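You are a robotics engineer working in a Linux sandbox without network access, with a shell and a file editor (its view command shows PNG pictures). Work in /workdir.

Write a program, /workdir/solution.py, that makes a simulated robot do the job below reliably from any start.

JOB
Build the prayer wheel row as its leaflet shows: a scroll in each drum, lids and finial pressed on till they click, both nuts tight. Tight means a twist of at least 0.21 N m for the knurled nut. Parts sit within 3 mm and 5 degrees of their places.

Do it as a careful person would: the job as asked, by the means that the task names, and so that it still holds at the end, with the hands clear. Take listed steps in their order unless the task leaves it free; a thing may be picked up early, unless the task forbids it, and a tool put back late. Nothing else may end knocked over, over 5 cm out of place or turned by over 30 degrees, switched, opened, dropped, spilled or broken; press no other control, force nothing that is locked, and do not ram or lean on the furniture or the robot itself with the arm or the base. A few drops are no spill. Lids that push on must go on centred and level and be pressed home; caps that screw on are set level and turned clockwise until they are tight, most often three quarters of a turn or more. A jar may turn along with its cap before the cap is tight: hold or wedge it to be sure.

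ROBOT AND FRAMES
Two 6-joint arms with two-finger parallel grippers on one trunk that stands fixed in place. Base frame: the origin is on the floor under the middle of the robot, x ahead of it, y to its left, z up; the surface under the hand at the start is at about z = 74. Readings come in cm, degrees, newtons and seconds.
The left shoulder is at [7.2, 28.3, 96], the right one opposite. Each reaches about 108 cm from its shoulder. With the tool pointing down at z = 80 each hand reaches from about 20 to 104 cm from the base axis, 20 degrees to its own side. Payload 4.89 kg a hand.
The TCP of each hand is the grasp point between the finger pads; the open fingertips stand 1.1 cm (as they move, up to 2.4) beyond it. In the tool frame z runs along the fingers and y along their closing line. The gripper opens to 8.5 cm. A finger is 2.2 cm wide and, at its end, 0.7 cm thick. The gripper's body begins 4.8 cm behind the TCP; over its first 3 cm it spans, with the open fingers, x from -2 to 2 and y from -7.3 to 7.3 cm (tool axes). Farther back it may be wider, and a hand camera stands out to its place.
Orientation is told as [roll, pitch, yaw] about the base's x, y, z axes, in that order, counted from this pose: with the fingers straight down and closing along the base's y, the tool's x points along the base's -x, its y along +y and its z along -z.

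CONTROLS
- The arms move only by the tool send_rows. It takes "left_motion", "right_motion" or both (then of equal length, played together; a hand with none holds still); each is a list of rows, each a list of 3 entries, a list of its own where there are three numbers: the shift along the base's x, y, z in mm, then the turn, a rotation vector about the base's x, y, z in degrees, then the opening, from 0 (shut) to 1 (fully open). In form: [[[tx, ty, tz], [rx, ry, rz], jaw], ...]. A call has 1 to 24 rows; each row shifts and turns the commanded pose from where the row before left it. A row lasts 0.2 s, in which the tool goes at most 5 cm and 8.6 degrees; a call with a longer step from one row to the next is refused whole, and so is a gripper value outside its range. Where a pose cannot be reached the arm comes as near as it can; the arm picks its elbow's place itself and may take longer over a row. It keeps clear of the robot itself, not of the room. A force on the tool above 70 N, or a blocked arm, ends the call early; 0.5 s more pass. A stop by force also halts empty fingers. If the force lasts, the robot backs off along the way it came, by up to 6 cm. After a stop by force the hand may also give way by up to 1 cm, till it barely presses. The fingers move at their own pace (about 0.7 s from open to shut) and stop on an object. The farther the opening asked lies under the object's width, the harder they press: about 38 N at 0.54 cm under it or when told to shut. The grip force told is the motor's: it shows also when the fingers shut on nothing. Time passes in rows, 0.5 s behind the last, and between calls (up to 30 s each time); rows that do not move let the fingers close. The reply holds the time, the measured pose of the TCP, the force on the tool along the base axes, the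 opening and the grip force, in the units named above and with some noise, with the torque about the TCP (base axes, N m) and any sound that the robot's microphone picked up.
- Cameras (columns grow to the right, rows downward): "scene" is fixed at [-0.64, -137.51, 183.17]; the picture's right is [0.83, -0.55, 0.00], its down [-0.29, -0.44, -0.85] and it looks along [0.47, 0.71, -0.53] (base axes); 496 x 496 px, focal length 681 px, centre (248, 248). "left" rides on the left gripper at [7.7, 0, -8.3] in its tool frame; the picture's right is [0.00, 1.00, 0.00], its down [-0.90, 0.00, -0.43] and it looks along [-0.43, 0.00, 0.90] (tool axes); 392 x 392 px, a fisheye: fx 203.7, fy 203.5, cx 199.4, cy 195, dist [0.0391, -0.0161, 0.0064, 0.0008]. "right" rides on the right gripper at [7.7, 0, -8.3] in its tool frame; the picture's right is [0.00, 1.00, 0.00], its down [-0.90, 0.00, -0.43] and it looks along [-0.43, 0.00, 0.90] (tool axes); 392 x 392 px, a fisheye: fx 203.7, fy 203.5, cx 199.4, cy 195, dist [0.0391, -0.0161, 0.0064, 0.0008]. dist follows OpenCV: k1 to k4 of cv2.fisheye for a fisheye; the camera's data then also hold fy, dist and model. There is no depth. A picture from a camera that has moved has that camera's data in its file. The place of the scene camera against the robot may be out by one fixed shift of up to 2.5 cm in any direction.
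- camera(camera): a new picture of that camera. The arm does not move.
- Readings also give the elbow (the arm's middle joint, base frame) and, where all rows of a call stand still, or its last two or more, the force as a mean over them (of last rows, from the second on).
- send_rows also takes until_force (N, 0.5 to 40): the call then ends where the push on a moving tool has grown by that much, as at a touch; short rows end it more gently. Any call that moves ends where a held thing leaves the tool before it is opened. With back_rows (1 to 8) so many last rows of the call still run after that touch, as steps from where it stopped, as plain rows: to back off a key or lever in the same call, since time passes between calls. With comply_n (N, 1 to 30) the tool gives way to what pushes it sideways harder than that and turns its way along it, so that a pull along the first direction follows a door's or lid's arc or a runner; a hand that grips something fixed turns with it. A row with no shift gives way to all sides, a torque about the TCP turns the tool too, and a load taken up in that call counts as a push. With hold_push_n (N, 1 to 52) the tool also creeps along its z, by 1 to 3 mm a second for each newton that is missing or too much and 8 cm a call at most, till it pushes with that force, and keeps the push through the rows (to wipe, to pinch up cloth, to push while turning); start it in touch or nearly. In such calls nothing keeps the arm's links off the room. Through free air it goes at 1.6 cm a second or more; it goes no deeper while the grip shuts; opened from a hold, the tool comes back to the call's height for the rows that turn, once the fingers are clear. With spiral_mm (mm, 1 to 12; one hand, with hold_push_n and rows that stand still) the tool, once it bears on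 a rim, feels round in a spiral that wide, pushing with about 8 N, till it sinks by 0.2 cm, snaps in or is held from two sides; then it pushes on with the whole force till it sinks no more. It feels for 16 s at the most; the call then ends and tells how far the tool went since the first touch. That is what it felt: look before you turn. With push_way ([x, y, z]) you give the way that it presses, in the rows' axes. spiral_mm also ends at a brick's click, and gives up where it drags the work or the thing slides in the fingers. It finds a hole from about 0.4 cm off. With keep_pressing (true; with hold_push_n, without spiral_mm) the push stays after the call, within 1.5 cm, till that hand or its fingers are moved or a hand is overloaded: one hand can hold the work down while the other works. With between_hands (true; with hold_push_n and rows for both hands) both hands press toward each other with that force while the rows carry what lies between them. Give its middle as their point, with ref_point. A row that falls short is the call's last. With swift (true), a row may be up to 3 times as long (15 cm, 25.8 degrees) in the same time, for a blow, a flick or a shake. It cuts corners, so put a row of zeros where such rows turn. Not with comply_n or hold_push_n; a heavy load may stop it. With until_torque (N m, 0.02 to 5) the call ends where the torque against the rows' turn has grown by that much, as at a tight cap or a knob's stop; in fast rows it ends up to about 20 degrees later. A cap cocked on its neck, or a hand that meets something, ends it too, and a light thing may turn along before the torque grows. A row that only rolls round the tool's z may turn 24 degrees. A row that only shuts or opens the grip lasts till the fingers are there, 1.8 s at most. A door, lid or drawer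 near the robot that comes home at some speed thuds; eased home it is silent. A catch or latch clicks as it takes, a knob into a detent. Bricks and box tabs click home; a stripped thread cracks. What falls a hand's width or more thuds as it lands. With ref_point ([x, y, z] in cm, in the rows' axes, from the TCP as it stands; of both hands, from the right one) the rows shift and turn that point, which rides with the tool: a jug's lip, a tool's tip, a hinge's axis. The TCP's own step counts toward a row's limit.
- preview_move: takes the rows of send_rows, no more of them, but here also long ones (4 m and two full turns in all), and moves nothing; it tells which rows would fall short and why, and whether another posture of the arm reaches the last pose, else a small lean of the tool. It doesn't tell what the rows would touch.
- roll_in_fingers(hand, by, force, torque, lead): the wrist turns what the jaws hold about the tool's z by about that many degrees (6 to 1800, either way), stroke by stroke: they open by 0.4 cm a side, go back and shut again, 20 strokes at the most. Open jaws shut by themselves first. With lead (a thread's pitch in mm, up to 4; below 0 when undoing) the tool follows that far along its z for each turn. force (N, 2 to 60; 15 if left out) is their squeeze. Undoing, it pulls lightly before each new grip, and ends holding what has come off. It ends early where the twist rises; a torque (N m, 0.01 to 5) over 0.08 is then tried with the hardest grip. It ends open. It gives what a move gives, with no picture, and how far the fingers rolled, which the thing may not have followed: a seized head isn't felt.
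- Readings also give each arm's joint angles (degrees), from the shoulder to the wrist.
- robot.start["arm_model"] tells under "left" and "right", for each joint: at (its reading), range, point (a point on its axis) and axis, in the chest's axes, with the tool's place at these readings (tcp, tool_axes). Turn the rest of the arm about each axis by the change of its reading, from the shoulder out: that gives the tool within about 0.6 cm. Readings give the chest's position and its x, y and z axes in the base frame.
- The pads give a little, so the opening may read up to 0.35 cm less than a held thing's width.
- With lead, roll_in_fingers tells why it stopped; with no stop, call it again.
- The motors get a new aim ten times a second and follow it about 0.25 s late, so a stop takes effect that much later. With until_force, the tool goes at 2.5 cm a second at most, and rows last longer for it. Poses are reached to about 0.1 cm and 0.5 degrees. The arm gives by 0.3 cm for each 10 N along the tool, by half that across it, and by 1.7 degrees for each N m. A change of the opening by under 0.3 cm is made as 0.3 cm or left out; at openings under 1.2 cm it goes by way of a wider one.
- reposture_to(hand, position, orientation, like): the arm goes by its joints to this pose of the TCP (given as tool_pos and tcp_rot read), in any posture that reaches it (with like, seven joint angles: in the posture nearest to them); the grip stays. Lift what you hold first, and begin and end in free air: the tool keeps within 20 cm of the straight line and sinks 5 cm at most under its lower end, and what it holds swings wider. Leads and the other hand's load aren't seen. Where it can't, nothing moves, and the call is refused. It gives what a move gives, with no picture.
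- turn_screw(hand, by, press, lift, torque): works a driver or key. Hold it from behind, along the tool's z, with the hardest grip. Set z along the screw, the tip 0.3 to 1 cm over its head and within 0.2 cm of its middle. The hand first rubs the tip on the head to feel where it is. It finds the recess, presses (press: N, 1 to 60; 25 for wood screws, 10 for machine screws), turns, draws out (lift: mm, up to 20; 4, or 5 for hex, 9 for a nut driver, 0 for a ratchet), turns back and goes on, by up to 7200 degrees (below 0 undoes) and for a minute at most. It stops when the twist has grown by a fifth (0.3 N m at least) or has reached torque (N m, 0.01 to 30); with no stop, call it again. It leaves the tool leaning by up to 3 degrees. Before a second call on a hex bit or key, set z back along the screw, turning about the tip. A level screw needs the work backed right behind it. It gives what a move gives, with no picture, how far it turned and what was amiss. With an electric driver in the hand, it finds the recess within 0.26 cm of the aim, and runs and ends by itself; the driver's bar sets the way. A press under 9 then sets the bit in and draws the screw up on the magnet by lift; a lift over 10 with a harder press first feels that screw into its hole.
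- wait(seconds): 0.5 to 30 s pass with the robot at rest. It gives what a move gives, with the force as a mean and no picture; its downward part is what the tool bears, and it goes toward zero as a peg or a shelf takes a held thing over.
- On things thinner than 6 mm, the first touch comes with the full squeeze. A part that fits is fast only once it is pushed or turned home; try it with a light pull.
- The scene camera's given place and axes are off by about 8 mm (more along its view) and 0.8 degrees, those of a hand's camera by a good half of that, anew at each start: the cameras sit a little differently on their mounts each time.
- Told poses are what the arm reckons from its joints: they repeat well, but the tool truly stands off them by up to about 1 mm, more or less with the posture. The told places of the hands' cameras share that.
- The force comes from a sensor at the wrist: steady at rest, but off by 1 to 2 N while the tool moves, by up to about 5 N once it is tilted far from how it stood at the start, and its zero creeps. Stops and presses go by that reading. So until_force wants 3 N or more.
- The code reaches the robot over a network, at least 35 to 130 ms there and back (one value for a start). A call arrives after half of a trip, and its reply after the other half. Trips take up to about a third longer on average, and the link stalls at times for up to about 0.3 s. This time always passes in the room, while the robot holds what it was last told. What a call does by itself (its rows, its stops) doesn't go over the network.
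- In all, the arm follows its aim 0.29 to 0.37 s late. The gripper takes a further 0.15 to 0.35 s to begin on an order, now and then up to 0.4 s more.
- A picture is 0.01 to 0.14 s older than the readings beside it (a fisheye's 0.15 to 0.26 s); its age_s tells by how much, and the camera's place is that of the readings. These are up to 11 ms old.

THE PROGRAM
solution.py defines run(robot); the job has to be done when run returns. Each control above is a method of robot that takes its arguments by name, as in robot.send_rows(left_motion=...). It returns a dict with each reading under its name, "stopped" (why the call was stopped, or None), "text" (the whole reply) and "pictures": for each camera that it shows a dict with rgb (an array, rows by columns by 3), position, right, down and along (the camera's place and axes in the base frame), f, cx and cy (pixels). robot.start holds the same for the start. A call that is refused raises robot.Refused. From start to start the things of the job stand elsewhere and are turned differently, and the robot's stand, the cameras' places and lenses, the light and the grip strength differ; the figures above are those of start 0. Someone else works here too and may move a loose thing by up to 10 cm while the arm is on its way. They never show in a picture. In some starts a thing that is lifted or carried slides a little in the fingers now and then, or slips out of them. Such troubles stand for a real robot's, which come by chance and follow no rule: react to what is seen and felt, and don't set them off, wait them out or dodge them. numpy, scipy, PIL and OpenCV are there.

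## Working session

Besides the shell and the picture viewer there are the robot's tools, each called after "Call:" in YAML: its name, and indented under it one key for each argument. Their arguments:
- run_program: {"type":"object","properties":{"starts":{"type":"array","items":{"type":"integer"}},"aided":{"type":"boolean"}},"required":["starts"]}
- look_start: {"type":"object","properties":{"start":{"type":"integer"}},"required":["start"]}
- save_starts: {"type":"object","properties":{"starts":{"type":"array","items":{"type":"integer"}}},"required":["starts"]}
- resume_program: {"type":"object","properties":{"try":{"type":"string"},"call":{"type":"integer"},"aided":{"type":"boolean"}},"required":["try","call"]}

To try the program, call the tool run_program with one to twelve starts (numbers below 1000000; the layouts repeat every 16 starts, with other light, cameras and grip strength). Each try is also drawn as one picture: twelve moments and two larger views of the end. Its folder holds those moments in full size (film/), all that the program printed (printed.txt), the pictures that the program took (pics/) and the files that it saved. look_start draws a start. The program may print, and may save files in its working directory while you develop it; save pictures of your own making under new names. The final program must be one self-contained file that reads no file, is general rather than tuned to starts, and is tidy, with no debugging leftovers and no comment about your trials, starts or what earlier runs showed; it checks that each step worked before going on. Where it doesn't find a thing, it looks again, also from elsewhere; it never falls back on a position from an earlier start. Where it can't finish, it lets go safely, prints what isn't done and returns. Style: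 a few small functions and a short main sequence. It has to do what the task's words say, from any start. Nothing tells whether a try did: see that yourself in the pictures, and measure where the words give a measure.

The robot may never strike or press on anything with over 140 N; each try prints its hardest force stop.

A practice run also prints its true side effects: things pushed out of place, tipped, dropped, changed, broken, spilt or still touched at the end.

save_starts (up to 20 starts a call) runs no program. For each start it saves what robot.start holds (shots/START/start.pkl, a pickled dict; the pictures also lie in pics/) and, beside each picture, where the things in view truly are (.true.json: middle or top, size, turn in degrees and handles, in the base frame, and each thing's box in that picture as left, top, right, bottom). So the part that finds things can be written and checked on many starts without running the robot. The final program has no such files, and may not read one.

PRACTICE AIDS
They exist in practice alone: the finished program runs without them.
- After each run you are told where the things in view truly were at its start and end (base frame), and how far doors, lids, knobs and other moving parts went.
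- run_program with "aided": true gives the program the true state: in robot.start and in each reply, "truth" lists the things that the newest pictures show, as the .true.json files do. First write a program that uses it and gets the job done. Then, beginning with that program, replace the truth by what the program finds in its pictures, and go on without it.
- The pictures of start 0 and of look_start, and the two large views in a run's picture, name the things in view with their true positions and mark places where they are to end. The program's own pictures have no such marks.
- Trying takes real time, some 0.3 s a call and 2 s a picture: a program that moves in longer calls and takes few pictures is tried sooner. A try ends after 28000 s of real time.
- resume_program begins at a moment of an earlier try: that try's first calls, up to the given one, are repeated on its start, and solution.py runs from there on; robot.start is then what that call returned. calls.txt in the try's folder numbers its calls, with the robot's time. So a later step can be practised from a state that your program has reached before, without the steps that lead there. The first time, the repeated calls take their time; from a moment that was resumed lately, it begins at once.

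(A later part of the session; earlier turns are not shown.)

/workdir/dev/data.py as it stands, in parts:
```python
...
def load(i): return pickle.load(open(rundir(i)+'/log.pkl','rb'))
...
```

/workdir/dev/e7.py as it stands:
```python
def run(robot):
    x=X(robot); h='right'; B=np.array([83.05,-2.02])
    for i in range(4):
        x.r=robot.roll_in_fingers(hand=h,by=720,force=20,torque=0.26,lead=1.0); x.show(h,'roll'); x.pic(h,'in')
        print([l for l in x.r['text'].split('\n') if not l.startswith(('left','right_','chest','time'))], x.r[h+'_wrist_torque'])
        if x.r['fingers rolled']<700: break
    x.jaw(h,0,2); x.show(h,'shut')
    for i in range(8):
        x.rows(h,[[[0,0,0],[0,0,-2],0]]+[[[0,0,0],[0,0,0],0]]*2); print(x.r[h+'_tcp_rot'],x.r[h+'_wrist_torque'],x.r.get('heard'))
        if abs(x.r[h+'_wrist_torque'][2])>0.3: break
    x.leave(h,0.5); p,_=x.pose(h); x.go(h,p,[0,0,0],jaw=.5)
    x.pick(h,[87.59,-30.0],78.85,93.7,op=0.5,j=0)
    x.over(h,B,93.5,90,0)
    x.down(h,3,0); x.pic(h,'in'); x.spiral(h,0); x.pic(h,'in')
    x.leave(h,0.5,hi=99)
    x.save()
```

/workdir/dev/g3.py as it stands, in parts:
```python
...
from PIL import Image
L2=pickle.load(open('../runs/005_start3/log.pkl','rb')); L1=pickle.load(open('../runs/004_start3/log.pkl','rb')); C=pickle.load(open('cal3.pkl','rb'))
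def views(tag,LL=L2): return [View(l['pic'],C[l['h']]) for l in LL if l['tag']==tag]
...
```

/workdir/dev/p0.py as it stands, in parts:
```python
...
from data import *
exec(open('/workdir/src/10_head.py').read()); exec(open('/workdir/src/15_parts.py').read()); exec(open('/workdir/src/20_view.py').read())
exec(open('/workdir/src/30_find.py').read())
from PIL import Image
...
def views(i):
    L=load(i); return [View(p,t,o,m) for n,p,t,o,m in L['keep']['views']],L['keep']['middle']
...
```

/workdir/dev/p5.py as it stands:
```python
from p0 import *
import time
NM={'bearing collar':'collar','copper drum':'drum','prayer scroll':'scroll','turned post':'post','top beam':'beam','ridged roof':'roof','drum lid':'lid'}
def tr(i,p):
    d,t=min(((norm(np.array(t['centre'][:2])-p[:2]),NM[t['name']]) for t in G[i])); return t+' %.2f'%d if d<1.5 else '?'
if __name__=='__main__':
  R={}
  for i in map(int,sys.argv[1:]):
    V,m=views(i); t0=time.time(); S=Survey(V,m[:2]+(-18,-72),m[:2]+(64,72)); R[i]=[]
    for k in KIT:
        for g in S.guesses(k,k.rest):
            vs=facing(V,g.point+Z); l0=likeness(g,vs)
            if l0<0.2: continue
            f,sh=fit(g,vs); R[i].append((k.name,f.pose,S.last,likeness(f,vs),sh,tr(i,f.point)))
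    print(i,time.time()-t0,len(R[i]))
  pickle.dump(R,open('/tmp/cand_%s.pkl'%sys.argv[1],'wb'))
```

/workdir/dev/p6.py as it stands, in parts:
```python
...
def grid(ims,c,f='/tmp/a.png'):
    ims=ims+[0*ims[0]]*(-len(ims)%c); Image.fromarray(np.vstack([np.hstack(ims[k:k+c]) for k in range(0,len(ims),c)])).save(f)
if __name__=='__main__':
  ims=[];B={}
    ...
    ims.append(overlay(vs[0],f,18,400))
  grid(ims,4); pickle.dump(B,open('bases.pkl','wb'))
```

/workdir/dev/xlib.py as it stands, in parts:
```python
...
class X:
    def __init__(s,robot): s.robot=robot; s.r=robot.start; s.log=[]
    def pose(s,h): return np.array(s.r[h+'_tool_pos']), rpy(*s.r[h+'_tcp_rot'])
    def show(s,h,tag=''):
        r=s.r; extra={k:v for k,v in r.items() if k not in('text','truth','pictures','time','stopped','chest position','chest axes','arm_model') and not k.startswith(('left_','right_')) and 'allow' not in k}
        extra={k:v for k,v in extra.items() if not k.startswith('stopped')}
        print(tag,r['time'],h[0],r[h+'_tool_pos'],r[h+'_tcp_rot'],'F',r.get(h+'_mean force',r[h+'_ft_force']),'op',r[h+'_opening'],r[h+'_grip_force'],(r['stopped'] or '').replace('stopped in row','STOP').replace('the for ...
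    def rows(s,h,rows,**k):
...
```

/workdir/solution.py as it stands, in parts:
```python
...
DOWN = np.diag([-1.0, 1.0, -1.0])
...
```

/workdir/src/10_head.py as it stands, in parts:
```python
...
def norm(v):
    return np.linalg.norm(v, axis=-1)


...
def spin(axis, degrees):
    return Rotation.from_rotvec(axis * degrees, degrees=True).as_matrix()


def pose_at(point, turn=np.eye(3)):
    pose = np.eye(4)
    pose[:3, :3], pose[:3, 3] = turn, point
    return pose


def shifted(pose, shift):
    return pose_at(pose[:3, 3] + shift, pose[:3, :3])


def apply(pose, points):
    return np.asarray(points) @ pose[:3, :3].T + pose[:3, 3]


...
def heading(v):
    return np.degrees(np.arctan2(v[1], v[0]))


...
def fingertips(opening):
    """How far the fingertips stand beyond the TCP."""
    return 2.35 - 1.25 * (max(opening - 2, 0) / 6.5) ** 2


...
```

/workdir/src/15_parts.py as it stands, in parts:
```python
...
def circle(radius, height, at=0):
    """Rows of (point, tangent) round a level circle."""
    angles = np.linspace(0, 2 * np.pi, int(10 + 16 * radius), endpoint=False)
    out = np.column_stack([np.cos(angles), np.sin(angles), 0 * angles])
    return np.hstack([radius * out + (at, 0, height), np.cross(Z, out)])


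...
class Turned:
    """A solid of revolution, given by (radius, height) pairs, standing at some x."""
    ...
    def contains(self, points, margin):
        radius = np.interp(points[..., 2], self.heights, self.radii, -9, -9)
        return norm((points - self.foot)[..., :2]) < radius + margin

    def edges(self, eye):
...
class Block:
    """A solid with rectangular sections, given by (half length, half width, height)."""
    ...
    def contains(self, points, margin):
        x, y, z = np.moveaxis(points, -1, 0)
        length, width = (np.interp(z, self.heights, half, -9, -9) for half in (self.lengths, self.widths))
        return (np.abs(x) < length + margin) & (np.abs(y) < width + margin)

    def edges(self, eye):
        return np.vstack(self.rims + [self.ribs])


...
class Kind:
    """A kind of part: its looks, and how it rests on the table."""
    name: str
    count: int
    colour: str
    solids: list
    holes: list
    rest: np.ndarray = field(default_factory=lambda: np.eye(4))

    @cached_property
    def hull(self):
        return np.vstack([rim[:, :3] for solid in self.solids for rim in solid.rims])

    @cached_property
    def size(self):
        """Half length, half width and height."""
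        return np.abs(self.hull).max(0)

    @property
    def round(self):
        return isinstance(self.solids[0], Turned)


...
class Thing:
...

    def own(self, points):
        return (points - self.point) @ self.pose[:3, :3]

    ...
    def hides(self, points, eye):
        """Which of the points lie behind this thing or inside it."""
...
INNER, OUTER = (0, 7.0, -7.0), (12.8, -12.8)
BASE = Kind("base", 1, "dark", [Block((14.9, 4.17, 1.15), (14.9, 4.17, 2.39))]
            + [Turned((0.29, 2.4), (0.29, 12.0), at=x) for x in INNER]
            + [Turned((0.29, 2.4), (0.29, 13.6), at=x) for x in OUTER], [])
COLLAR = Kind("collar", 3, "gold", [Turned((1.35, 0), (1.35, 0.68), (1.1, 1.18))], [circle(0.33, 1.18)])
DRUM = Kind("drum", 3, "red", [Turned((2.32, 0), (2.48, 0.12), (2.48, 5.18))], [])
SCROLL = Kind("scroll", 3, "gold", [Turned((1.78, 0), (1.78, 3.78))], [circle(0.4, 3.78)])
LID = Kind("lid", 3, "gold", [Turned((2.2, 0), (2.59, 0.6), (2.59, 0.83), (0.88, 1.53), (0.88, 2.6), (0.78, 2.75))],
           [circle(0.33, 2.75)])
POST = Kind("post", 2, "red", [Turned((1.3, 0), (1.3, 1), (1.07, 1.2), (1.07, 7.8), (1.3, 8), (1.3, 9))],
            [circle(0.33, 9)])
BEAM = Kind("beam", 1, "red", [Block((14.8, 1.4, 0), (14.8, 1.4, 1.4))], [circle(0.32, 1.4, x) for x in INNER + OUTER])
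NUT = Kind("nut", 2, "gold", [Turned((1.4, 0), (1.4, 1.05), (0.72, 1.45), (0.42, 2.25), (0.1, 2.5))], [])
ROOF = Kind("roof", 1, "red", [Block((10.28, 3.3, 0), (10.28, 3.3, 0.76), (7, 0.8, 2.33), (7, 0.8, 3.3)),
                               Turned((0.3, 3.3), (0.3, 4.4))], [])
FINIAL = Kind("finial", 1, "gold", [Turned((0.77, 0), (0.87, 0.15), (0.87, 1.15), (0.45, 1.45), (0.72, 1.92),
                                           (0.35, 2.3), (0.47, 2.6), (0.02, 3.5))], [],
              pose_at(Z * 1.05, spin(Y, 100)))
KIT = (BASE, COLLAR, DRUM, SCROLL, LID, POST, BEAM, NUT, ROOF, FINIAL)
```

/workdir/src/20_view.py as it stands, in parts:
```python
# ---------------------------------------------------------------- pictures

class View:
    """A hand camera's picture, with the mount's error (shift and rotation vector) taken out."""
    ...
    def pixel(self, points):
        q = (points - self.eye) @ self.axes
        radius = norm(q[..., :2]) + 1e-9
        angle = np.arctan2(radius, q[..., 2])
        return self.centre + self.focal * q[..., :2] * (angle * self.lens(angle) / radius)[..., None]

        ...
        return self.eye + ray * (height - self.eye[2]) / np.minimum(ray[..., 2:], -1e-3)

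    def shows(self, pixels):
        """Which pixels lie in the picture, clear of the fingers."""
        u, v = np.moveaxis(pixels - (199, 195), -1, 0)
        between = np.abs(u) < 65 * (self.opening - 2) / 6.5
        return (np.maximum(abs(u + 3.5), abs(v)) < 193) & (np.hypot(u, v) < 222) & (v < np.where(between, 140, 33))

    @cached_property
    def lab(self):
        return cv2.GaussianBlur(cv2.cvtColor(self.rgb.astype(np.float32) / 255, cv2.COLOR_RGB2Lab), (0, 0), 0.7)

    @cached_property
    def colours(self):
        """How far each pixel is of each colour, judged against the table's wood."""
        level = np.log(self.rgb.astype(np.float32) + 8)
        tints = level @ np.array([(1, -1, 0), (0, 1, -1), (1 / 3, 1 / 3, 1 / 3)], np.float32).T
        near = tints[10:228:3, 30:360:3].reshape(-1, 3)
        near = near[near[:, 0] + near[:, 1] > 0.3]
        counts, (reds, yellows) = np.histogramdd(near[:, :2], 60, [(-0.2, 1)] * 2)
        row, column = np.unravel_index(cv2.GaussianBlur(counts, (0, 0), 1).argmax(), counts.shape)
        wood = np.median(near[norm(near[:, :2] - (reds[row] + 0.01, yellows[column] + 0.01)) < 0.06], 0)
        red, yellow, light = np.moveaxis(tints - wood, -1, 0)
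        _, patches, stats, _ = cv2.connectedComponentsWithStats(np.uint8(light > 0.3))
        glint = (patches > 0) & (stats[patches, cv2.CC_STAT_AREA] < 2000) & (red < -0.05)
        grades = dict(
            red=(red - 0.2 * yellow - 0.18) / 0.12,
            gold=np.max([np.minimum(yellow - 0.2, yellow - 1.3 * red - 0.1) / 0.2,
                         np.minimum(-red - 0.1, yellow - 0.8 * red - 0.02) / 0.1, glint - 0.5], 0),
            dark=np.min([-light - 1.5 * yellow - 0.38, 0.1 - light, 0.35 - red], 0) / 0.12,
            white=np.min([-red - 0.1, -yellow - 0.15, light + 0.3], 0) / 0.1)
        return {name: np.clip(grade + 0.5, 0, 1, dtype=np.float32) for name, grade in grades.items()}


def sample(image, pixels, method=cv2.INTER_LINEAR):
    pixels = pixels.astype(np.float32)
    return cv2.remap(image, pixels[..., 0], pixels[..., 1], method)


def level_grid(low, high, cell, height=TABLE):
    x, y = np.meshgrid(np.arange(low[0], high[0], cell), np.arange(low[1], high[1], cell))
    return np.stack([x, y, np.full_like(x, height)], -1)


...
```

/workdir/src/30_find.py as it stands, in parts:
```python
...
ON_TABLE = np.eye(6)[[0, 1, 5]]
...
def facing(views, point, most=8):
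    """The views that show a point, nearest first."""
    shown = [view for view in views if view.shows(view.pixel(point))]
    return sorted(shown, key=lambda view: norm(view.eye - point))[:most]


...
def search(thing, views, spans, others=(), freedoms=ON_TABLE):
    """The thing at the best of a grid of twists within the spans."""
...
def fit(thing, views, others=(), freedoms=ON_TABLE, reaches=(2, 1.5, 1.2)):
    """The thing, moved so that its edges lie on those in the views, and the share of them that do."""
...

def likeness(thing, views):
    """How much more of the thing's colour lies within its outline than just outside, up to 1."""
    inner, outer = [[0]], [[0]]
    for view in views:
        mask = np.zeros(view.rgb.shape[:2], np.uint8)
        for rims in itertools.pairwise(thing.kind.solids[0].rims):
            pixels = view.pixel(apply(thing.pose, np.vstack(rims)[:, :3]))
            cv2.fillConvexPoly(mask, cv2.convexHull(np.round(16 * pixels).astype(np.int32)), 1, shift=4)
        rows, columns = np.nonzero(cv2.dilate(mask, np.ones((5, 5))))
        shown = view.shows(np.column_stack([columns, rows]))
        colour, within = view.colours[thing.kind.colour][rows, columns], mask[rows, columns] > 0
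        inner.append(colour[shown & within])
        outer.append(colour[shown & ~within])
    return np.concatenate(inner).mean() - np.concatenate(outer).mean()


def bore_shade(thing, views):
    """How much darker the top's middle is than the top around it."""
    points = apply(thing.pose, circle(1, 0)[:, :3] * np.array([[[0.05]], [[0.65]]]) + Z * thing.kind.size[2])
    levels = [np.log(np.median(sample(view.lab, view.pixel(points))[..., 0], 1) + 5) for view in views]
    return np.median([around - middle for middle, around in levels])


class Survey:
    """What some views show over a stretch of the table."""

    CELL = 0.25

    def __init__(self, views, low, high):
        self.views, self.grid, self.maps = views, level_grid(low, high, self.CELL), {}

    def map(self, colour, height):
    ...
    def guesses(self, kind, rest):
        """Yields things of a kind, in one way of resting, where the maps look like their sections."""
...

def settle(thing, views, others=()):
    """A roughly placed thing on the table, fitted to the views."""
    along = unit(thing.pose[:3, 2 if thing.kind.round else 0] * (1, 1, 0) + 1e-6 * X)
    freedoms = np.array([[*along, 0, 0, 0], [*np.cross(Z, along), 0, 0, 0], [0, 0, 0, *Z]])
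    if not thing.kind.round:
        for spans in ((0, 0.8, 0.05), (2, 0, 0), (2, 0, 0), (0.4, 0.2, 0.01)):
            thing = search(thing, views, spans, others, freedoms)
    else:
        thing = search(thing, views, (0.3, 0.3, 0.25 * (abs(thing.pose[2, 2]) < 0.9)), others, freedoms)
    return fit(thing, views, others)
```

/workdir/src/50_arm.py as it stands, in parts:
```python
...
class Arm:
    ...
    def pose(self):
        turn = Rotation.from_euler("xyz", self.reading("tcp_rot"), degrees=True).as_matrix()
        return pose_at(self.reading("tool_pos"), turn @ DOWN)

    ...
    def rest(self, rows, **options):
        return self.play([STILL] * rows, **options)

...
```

View /tmp/a.png

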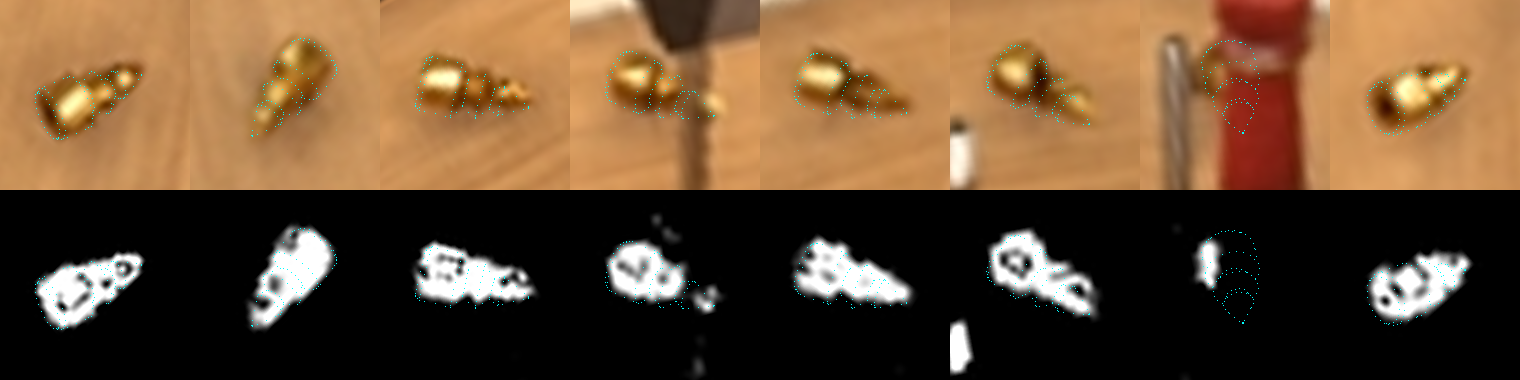

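```bash
cd /workdir/dev; cat > p12.py <<'E'
from p6 import *
B=pickle.load(open('bases.pkl','rb'))
def mk(l,w,h): return Kind('leaflet',1,'white',[Block((l,w,0),(l,0.2,h))],[])
ims=[]
for i in (0,5,8,14):
    V,m=views(i); b=B[i][:3,3]; d=np.array([21.3,12.,27.])
    S=Survey(V,b[:2]+(10,-45),b[:2]+(60,45))
    g=next(S.guesses(mk(*d),np.eye(4))); print(g.point-b,heading(g.pose[:,0]))
    vs=facing(V,g.point+(-8,0,8),12)
    fr=np.array([[*g.pose[:3,0],0,0,0],[*g.pose[:3,1],0,0,0],[0,0,0,0,0,1]])
    f=g
    for sp in ((0,4,.08),(3,0,0),(1,1,.02)): f=search(f,vs,sp,(),fr)
    print(f.point-b,heading(f.pose[:,0]))
    for v in sorted(V,key=lambda v:-v.shows(v.pixel(apply(f.pose,f.kind.hull))).mean())[:4]:
        im=v.rgb.copy()
        for p in v.pixel(f.edges(v.eye)[0]): cv2.circle(im,tuple(np.round(p).astype(int)),1,(0,255,255),-1)
        ims.append(im)
grid(ims,4)
E
python p12.py
```

```text
[28.25 -0.75  0.  ] 92.0
[31.7456474  -3.42963603  0.        ] 90.3957181736337
[57.75  8.5   0.  ] 92.0
[55.81403744  6.63129752  0.        ] 95.43774677078493
[28.25  7.25  0.  ] 100.0
[31.43611445  7.60871262  0.        ] 101.83346494441864
[28.5  -7.25  0.  ] 84.0
[32.10118452 -7.42739809  0.        ] 85.14591559026165
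```

View /tmp/a.png

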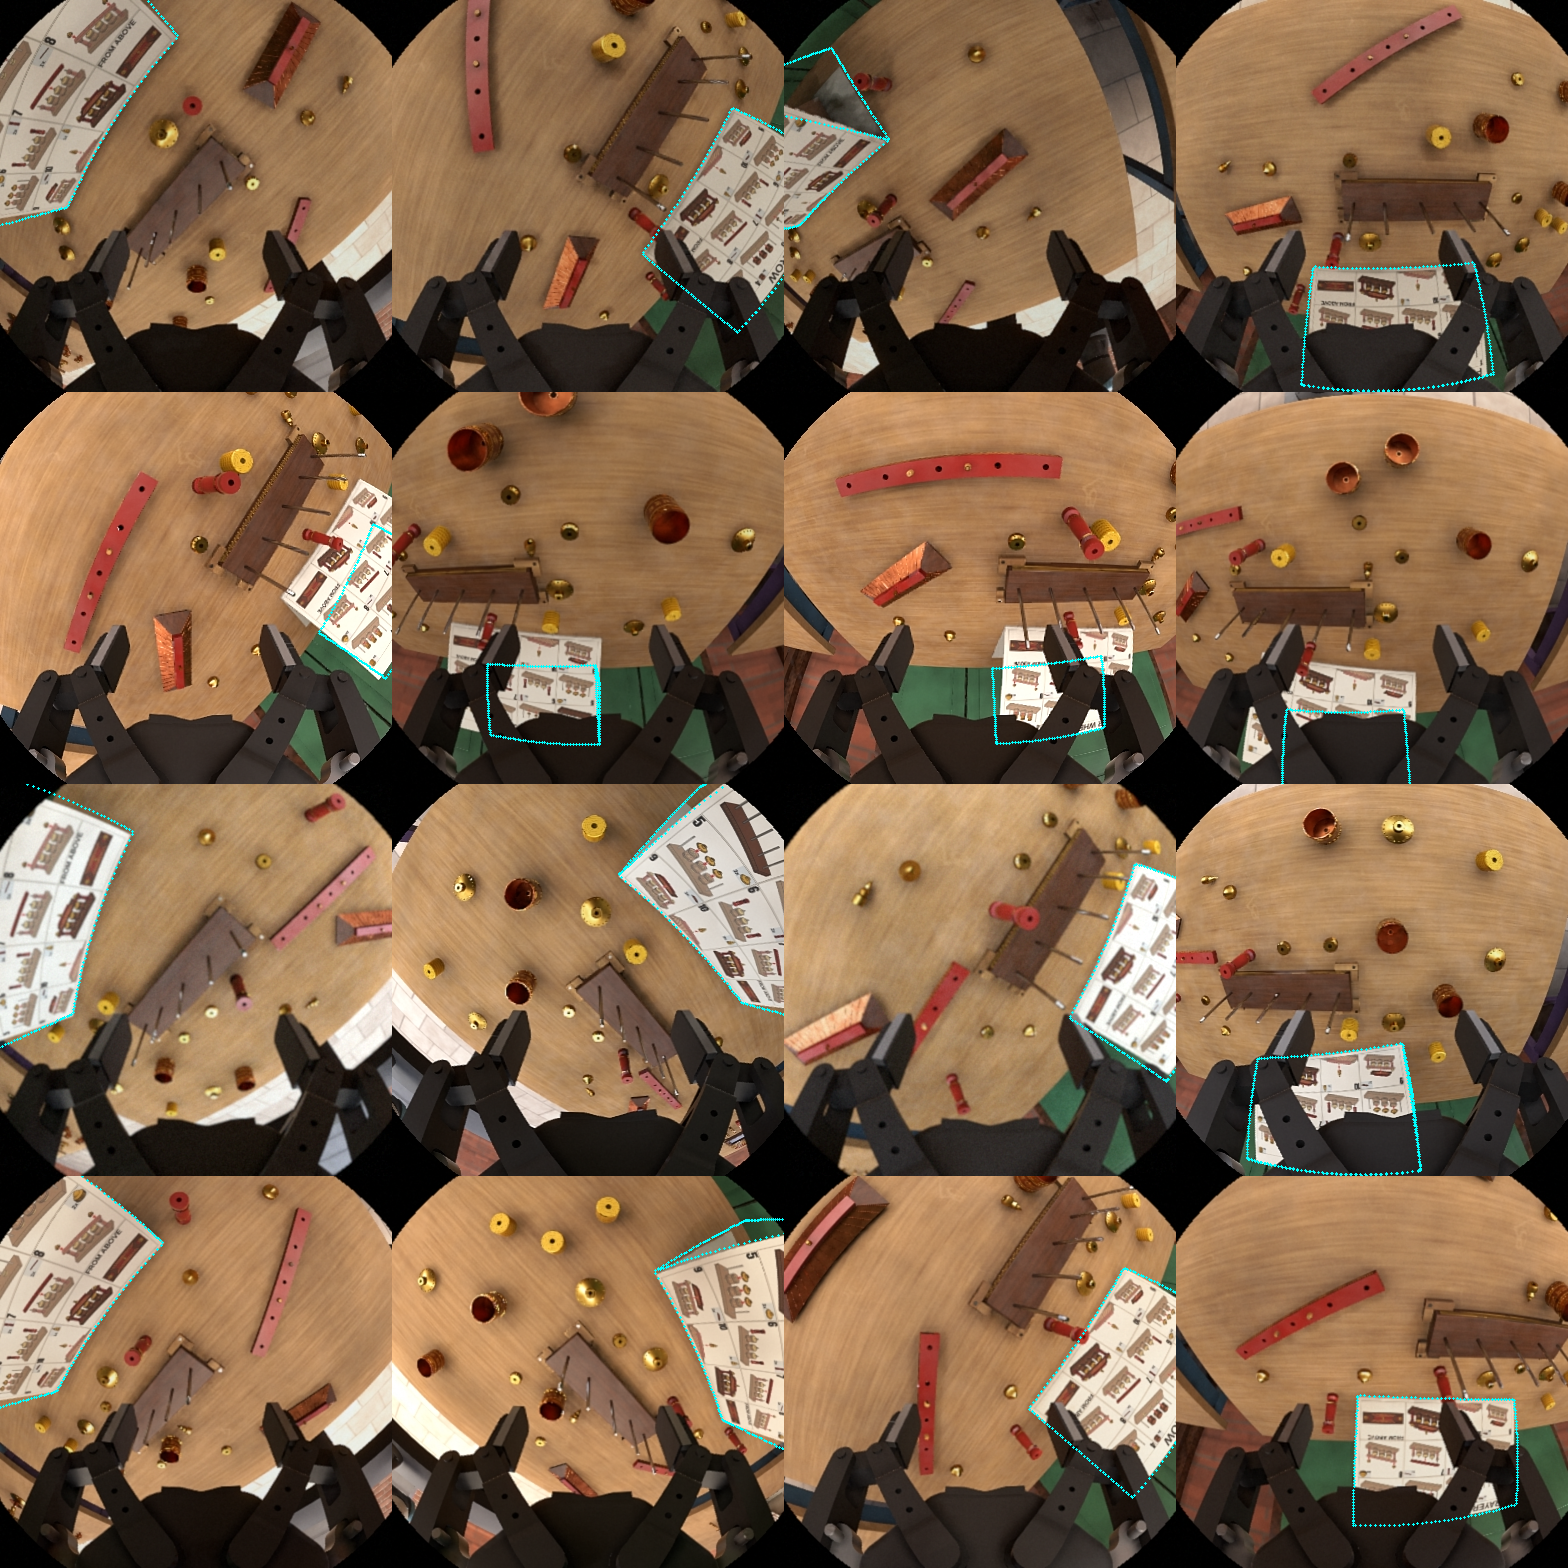

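```bash
cd /workdir && python - <<'E'
s=open('/workdir/src/30_find.py').read()
a=s.index("class Survey:")
s=s[:a]+'''def settle(thing, views, others=()):
    """A roughly placed thing on the table, fitted to the views."""
    if thing.kind.round:
        lying = abs(thing.pose[2, 2]) < 0.9
        return fit(search(thing, views, (0.4, 0.4, 0.25 * lying), others), views, others)
    freedoms = np.array([[*thing.pose[:3, 0], 0, 0, 0], [*thing.pose[:3, 1], 0, 0, 0], ON_TABLE[2]])
    across = 0.35 * thing.kind.size[1]
    for spans in ((0, across, 0.05), (2, 0, 0), (2, 0, 0), (0.4, 0.2 * across, 0.01)):
        thing = search(thing, views, spans, others, freedoms)
    return fit(thing, views, others)


class Survey:
    """What some views show over a stretch of the table."""

    CELL = 0.25

    def __init__(self, views, low, high):
        self.views, self.grid, self.maps = views, level_grid(low, high, self.CELL), {}

    def map(self, colour, height):
        """For each place at a height, the share of the views that show a colour there."""
        if height not in self.maps:
            points, total, sums = self.grid + Z * height, 1e-7, 0
            for view in self.views:
                pixels = view.pixel(points)
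                weight = view.shows(pixels) * (20 / norm(points - view.eye)) ** 3
                sums += sample(np.dstack(list(view.colours.values())), pixels) * weight[..., None]
                total += weight
            self.maps[height] = dict(zip(view.colours, np.float32(np.moveaxis(sums, -1, 0) / total)))
        return self.maps[height][colour]

    def guesses(self, kind, rest):
        """Things of a kind, in one way of resting, where the maps look like their sections; best first."""
        body = apply(rest, np.vstack(kind.solids[0].rims)[:, :3])
        reach = np.ceil(norm(body[:, :2]).max()) + 1
        patch = level_grid((-reach, -reach), (reach + 0.01, reach + 0.01), self.CELL, 0)
        heights = [h for h in (0.8, 2.2, 4.5, 8) if body[:, 2].min() < h < body[:, 2].max()][::2 - kind.round]
        yaws = np.arange(0, 180, 4) if not kind.round else [0] if abs(rest[2, 2]) > 0.99 else np.arange(0, 360, 20)
        poses, scores = [pose_at(0 * Z, spin(Z, yaw)) @ rest for yaw in yaws], []
        for pose in poses:
            score = 0
            for height in heights:
                inside, wider = (Thing(kind, pose).contains(patch + Z * height, margin) for margin in (0, 0.7))
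                kernel = inside / inside.sum() - 0.7 * (wider & ~inside) / (wider & ~inside).sum()
                score += cv2.filter2D(self.map(kind.colour, height), -1, kernel, borderType=cv2.BORDER_CONSTANT)
            scores.append(score / len(heights))
        best, which = np.max(scores, 0), np.argmax(scores, 0)
        rows, columns = np.nonzero((best == cv2.dilate(best, np.ones((13, 13)))) & (best > 0.25))
        order = np.argsort(-best[rows, columns])
        return [Thing(kind, shifted(poses[which[r, c]], self.grid[r, c])) for r, c in zip(rows[order], columns[order])]

    def find(self, kind, known, count, rest=None):
        """Up to so many things of a kind, apart from the known things."""
        guesses = [thing for thing in self.guesses(kind, kind.rest if rest is None else rest) if not thing.meets(known)]
        rated = []
        for thing in guesses[:count + 12]:
            views = facing(self.views, thing.middle)
            if likeness(thing, views, known) > 0.6 * kind.likeness:
                thing, share = settle(thing, views, known)
                bored = kind is not COLLAR or bore_shade(thing, views) > 0.12
                if bored and share > 0.15 and likeness(thing, views, known) > kind.likeness:
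                    rated.append((share + likeness(thing, views, known), thing))
        found = []
        for score, thing in sorted(rated, key=lambda pair: -pair[0]):
            if not thing.meets(known + found):
                found.append(thing); thing.score = (likeness(thing, facing(self.views, thing.middle), known), score)
        self.extra = found[count:]
        return found[:count]
'''
a=s.index("def likeness"); b=s.index("def bore_shade")
s=s[:a]+'''def likeness(thing, views, others):
    """How much more of the thing's colour lies within its outline than just outside, up to 1."""
    inner, outer = [[0]], [[0]]
    for view in views:
        mask = np.zeros(view.rgb.shape[:2], np.uint8)
        for rims in itertools.pairwise(thing.kind.solids[0].rims):
            pixels = view.pixel(apply(thing.pose, np.vstack(rims)[:, :3]))
            cv2.fillConvexPoly(mask, cv2.convexHull(np.round(16 * pixels).astype(np.int32)), 1, shift=4)
        rows, columns = np.nonzero(cv2.dilate(mask, np.ones((5, 5))))
        shown = view.shows(np.column_stack([columns, rows]))
        if not any(other.hides(thing.middle[None], view.eye)[0] for other in others):
            colour, within = view.colours[thing.kind.colour][rows, columns], mask[rows, columns] > 0
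            inner.append(colour[shown & within])
            outer.append(colour[shown & ~within])
    return np.concatenate(inner).mean() - np.concatenate(outer).mean()


'''+s[b:]
open('/workdir/src/30_find.py','w').write(s)
s=open('/workdir/src/15_parts.py').read()
s=s.replace('''    rest: np.ndarray''','''    likeness: float = 0.52
    rest: np.ndarray''').replace("pose_at(Z * 1.05, spin(Y, 100)))","rest=pose_at(Z * 1.05, spin(Y, 100)))").replace("at=x) for x in OUTER], [])",'''at=x) for x in OUTER], [], 0.3)
LEAFLET = Kind("leaflet", 1, "white", [Block((21.3, 11, 0), (21.3, 0.2, 28))], [], 0.3)''').replace("Turned((0.3, 3.3), (0.3, 4.4))], [])","Turned((0.3, 3.3), (0.3, 4.4))], [], 0.4)")
s=s.replace("KIT = (BASE, COLLAR, DRUM, SCROLL, LID, POST, BEAM, NUT, ROOF, FINIAL)","KIT = (BEAM, ROOF, DRUM, POST, LID, SCROLL, COLLAR, NUT, FINIAL)")
s=s.replace('''    def own(self''','''    @cached_property
    def middle(self):
        return apply(self.pose, self.kind.solids[0].box.mean(0))

    def meets(self, others):
        return any(other.contains(self.middle, 0.7) or self.contains(other.middle, 0.7)
                   or norm(other.middle - self.middle) < 2.2 for other in others)

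    def own(self''')
open('/workdir/src/15_parts.py','w').write(s)
s=open('/workdir/src/20_view.py').read()
s=s.replace('''        return {name: np.clip(grade + 0.5, 0, 1, dtype=np.float32) for name, grade in grades.items()}''','''        return {name: cv2.morphologyEx(np.float32(np.clip(grade + 0.5, 0, 1)), cv2.MORPH_CLOSE, np.ones((3, 3)))
                for name, grade in grades.items()}''')
open('/workdir/src/20_view.py','w').write(s)
E
cd dev; cat > p8.py <<'E'
from p6 import *
R={}
for i in map(int,sys.argv[1:]):
    V,m=views(i); t0=time.time(); S=Survey(V,m[:2]+(-18,-72),m[:2]+(70,72)); W=[]; ex=[]
    for k in (BASE,LEAFLET)+KIT: W+=S.find(k,W,k.count); ex+=S.extra
    R[i]=[(t.kind.name,t.pose) for t in W]; lf=[t for t in W if t.kind is LEAFLET]
    print(i,round(time.time()-t0,1),len(W),'missing',[k.name for k in (BASE,LEAFLET)+KIT if sum(t.kind is k for t in W)<k.count],'extra',[(t.kind.name,np.round(t.score,2).tolist()) for t in ex],
      'wrong',[t.kind.name for t in W if t.kind.name in NM.values() and tr(i,t.point).split()[0]!=t.kind.name],
      'low',[(t.kind.name,np.round(t.score,2).tolist()) for t in W if t.score[0]<t.kind.likeness+.13], [((t.point-W[0].point).round(1).tolist()[:2],round(heading(t.pose[:,0]))) for t in lf])
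pickle.dump(R,open('/tmp/cand_%s.pkl'%sys.argv[1],'wb'))
E
export OMP_NUM_THREADS=1; python p8.py 0 1 2 3 4 5 6 7 >/tmp/o1 & python p8.py 8 9 10 11 12 13 14 15 >/tmp/o2; wait; cat /tmp/o1 /tmp/o2
```

```text
0 13.3 21 missing [] extra [('leaflet', [0.29, 0.53])] wrong [] low [('base', [0.42, 0.73])] [([30.7, -2.9], 90)]
1 11.8 21 missing [] extra [] wrong [] low [] [([30.6, 8.2], 95)]
2 14.2 21 missing [] extra [] wrong [] low [] [([30.6, -10.3], 92)]
3 13.1 21 missing [] extra [('base', [0.33, 0.48]), ('leaflet', [0.0, 0.78]), ('leaflet', [0.44, 0.64]), ('lid', [0.52, 0.68])] wrong [] low [] [([33.5, 2.2], 87)]
4 14.7 21 missing [] extra [] wrong [] low [] [([31.0, 2.1], 91)]
5 17.4 21 missing [] extra [('finial', [0.62, 0.82])] wrong [] low [] [([29.4, 5.9], 82)]
6 14.3 21 missing [] extra [('leaflet', [0.34, 0.57])] wrong [] low [] [([31.1, -10.1], 92)]
7 14.0 21 missing [] extra [] wrong [] low [] [([32.9, -2.6], 92)]
8 13.2 21 missing [] extra [('leaflet', [0.4, 0.84])] wrong [] low [] [([30.5, 7.4], 102)]
9 14.5 21 missing [] extra [('lid', [0.56, 0.71]), ('lid', [0.52, 0.69])] wrong [] low [] [([29.2, 0.0], 93)]
10 14.1 21 missing [] extra [('base', [0.55, 0.74])] wrong [] low [('roof', [0.52, 0.94])] [([32.2, 2.0], 90)]
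11 13.5 21 missing [] extra [('lid', [0.54, 0.69])] wrong [] low [('base', [0.41, 0.59])] [([29.2, 3.3], 98)]
12 15.3 21 missing [] extra [('drum', [0.59, 0.76])] wrong [] low [] [([32.9, -1.6], 85)]
13 14.9 21 missing [] extra [('roof', [0.0, 0.69]), ('lid', [0.54, 0.7])] wrong [] low [] [([31.0, -7.9], 86)]
14 15.6 21 missing [] extra [('leaflet', [0.33, 0.59])] wrong [] low [] [([31.1, -7.3], 85)]
15 12.8 21 missing [] extra [('leaflet', [0.36, 0.7])] wrong [] low [('roof', [0.5, 0.83])] [([31.9, -1.6], 84)]
```

```bash
cd /workdir/dev; cat > p13.py <<'E'
from p6 import *
def pics(run):
    L=pickle.load(open(f'/workdir/runs/{run}/log.pkl','rb')); L=L['log'] if isinstance(L,dict) else L; last=None
    for e in L:
        n,r=e[0],e[-1]
        if not isinstance(r,dict): continue
        if 'left_tool_pos' in r: last=r
        if n=='camera' and last:
            for h,p in r['pictures'].items():
                if h=='scene': continue
                T=pose_at(last[h+'_tool_pos'],Rotation.from_euler('xyz',last[h+'_tcp_rot'],degrees=True).as_matrix()@DOWN)
                yield h,p,T,last[h+'_opening']
if __name__=='__main__':
    cal=pickle.load(open('cal3.pkl','rb')); print(cal)
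    ims=[];seen=set()
    for run in ('006_start3','007_start3','008_start3','009_start3','010_start3'):
        for h,p,T,o in pics(run):
            key=(h,round(o,1),T[2,3]>85)
            if key in seen: continue
            seen.add(key); v=View(p,T,o,np.array(cal[h])[:6]); im=v.rgb.copy(); y,z=o/2,fingertips(o)
            for s in (1,-1):
                for shape in ([(1.1,y,z),(1.1,y+.75,z),(1.1,y,z-3.8),(1.4,y+1.6,z-3.8)],[(1.4,y,z-3.8),(1.4,y+2.8,z-3.8),(2,0.5,-6),(2,7.3,-6)]):
                    P=np.array(shape); P=np.vstack([P,P*(-1,1,1)])*(1,s,1)
                    cv2.polylines(im,[cv2.convexHull(np.round(v.pixel(apply(T,P))).astype(np.int32))],True,(0,255,255))
            cv2.putText(im,'%s %.1f'%(h,o),(150,20),0,.5,(255,255,255)); ims.append(im)
    grid(ims[:16],4)
E
python p13.py
```

```text
{'right': array([ 0.00124678,  0.23165692,  0.57208456, -0.00297587,  0.00409993,
        0.00190033, -0.12267125,  0.        ,  0.        ,  0.        ]), 'left': array([ 4.56973814e-01,  2.76601490e-02,  1.09545640e+00,  3.23036656e-03,
        1.80598230e-04, -3.44432066e-03, -1.42460972e-02,  0.00000000e+00,
        0.00000000e+00,  0.00000000e+00])}Traceback (most recent call last):
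  File "/workdir/dev/p13.py", line 17, in <module>
    for h,p,T,o in pics(run):
                   ~~~~^^^^^
  File "/workdir/dev/p13.py", line 5, in pics
    n,r=e[0],e[-1]
        ~^^^
KeyError: 0
```

View /tmp/a.png

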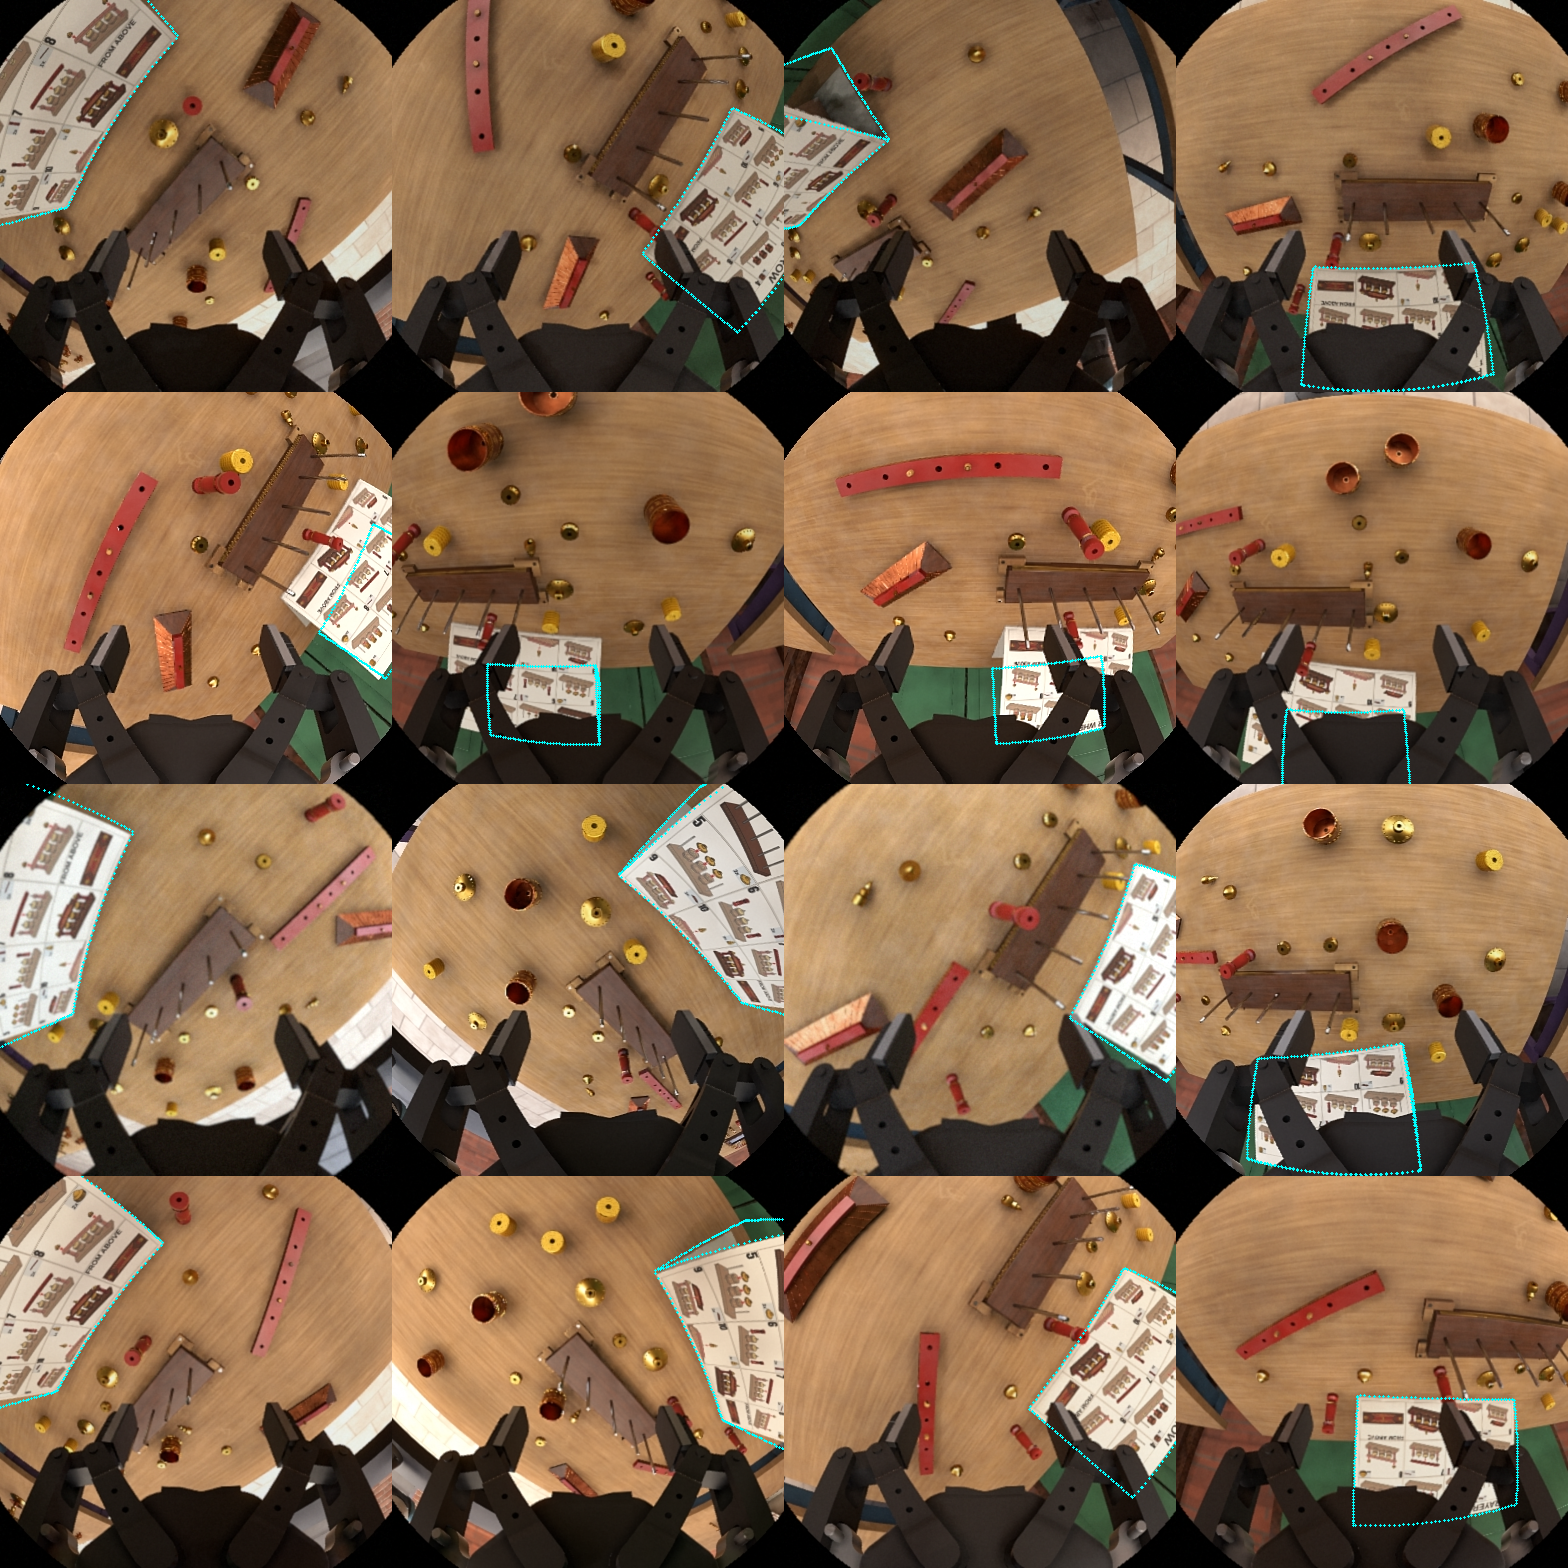

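```bash
cd /workdir/dev; grep -n "LOG\|dump" xlib.py; python - <<'E'
import pickle
L=pickle.load(open('/workdir/runs/007_start3/log.pkl','rb')); print(type(L),type(L[0]),[ (k,type(v).__name__) for k,v in L[0].items()])
E
```

```text
27:    def save(s): pickle.dump(s.log,open('log.pkl','wb'))
<class 'list'> <class 'dict'> [('tag', 'str'), ('h', 'str'), ('pic', 'dict'), ('r', 'dict'), ('truth', 'NoneType')]
```

```bash
cd /workdir/dev; python - <<'E'
s=open('p13.py').read()
a=s.index("def pics"); b=s.index("if __name__")
s=s[:a]+'''def pics(run):
    for e in pickle.load(open(f'/workdir/runs/{run}/log.pkl','rb')):
        if e.get('pic') is None: continue
        h,last=e['h'],e['r']
        if h=='scene': continue
        T=pose_at(last[h+'_tool_pos'],Rotation.from_euler('xyz',last[h+'_tcp_rot'],degrees=True).as_matrix()@DOWN)
        yield h,e['pic'],T,last[h+'_opening']
'''+s[b:]
s=s.replace("print(cal)","").replace("grid(ims[:16],4)","print(len(ims)); grid(ims[:24:2],4)")
open('p13.py','w').write(s)
E
python p13.py
```

```text
32
```

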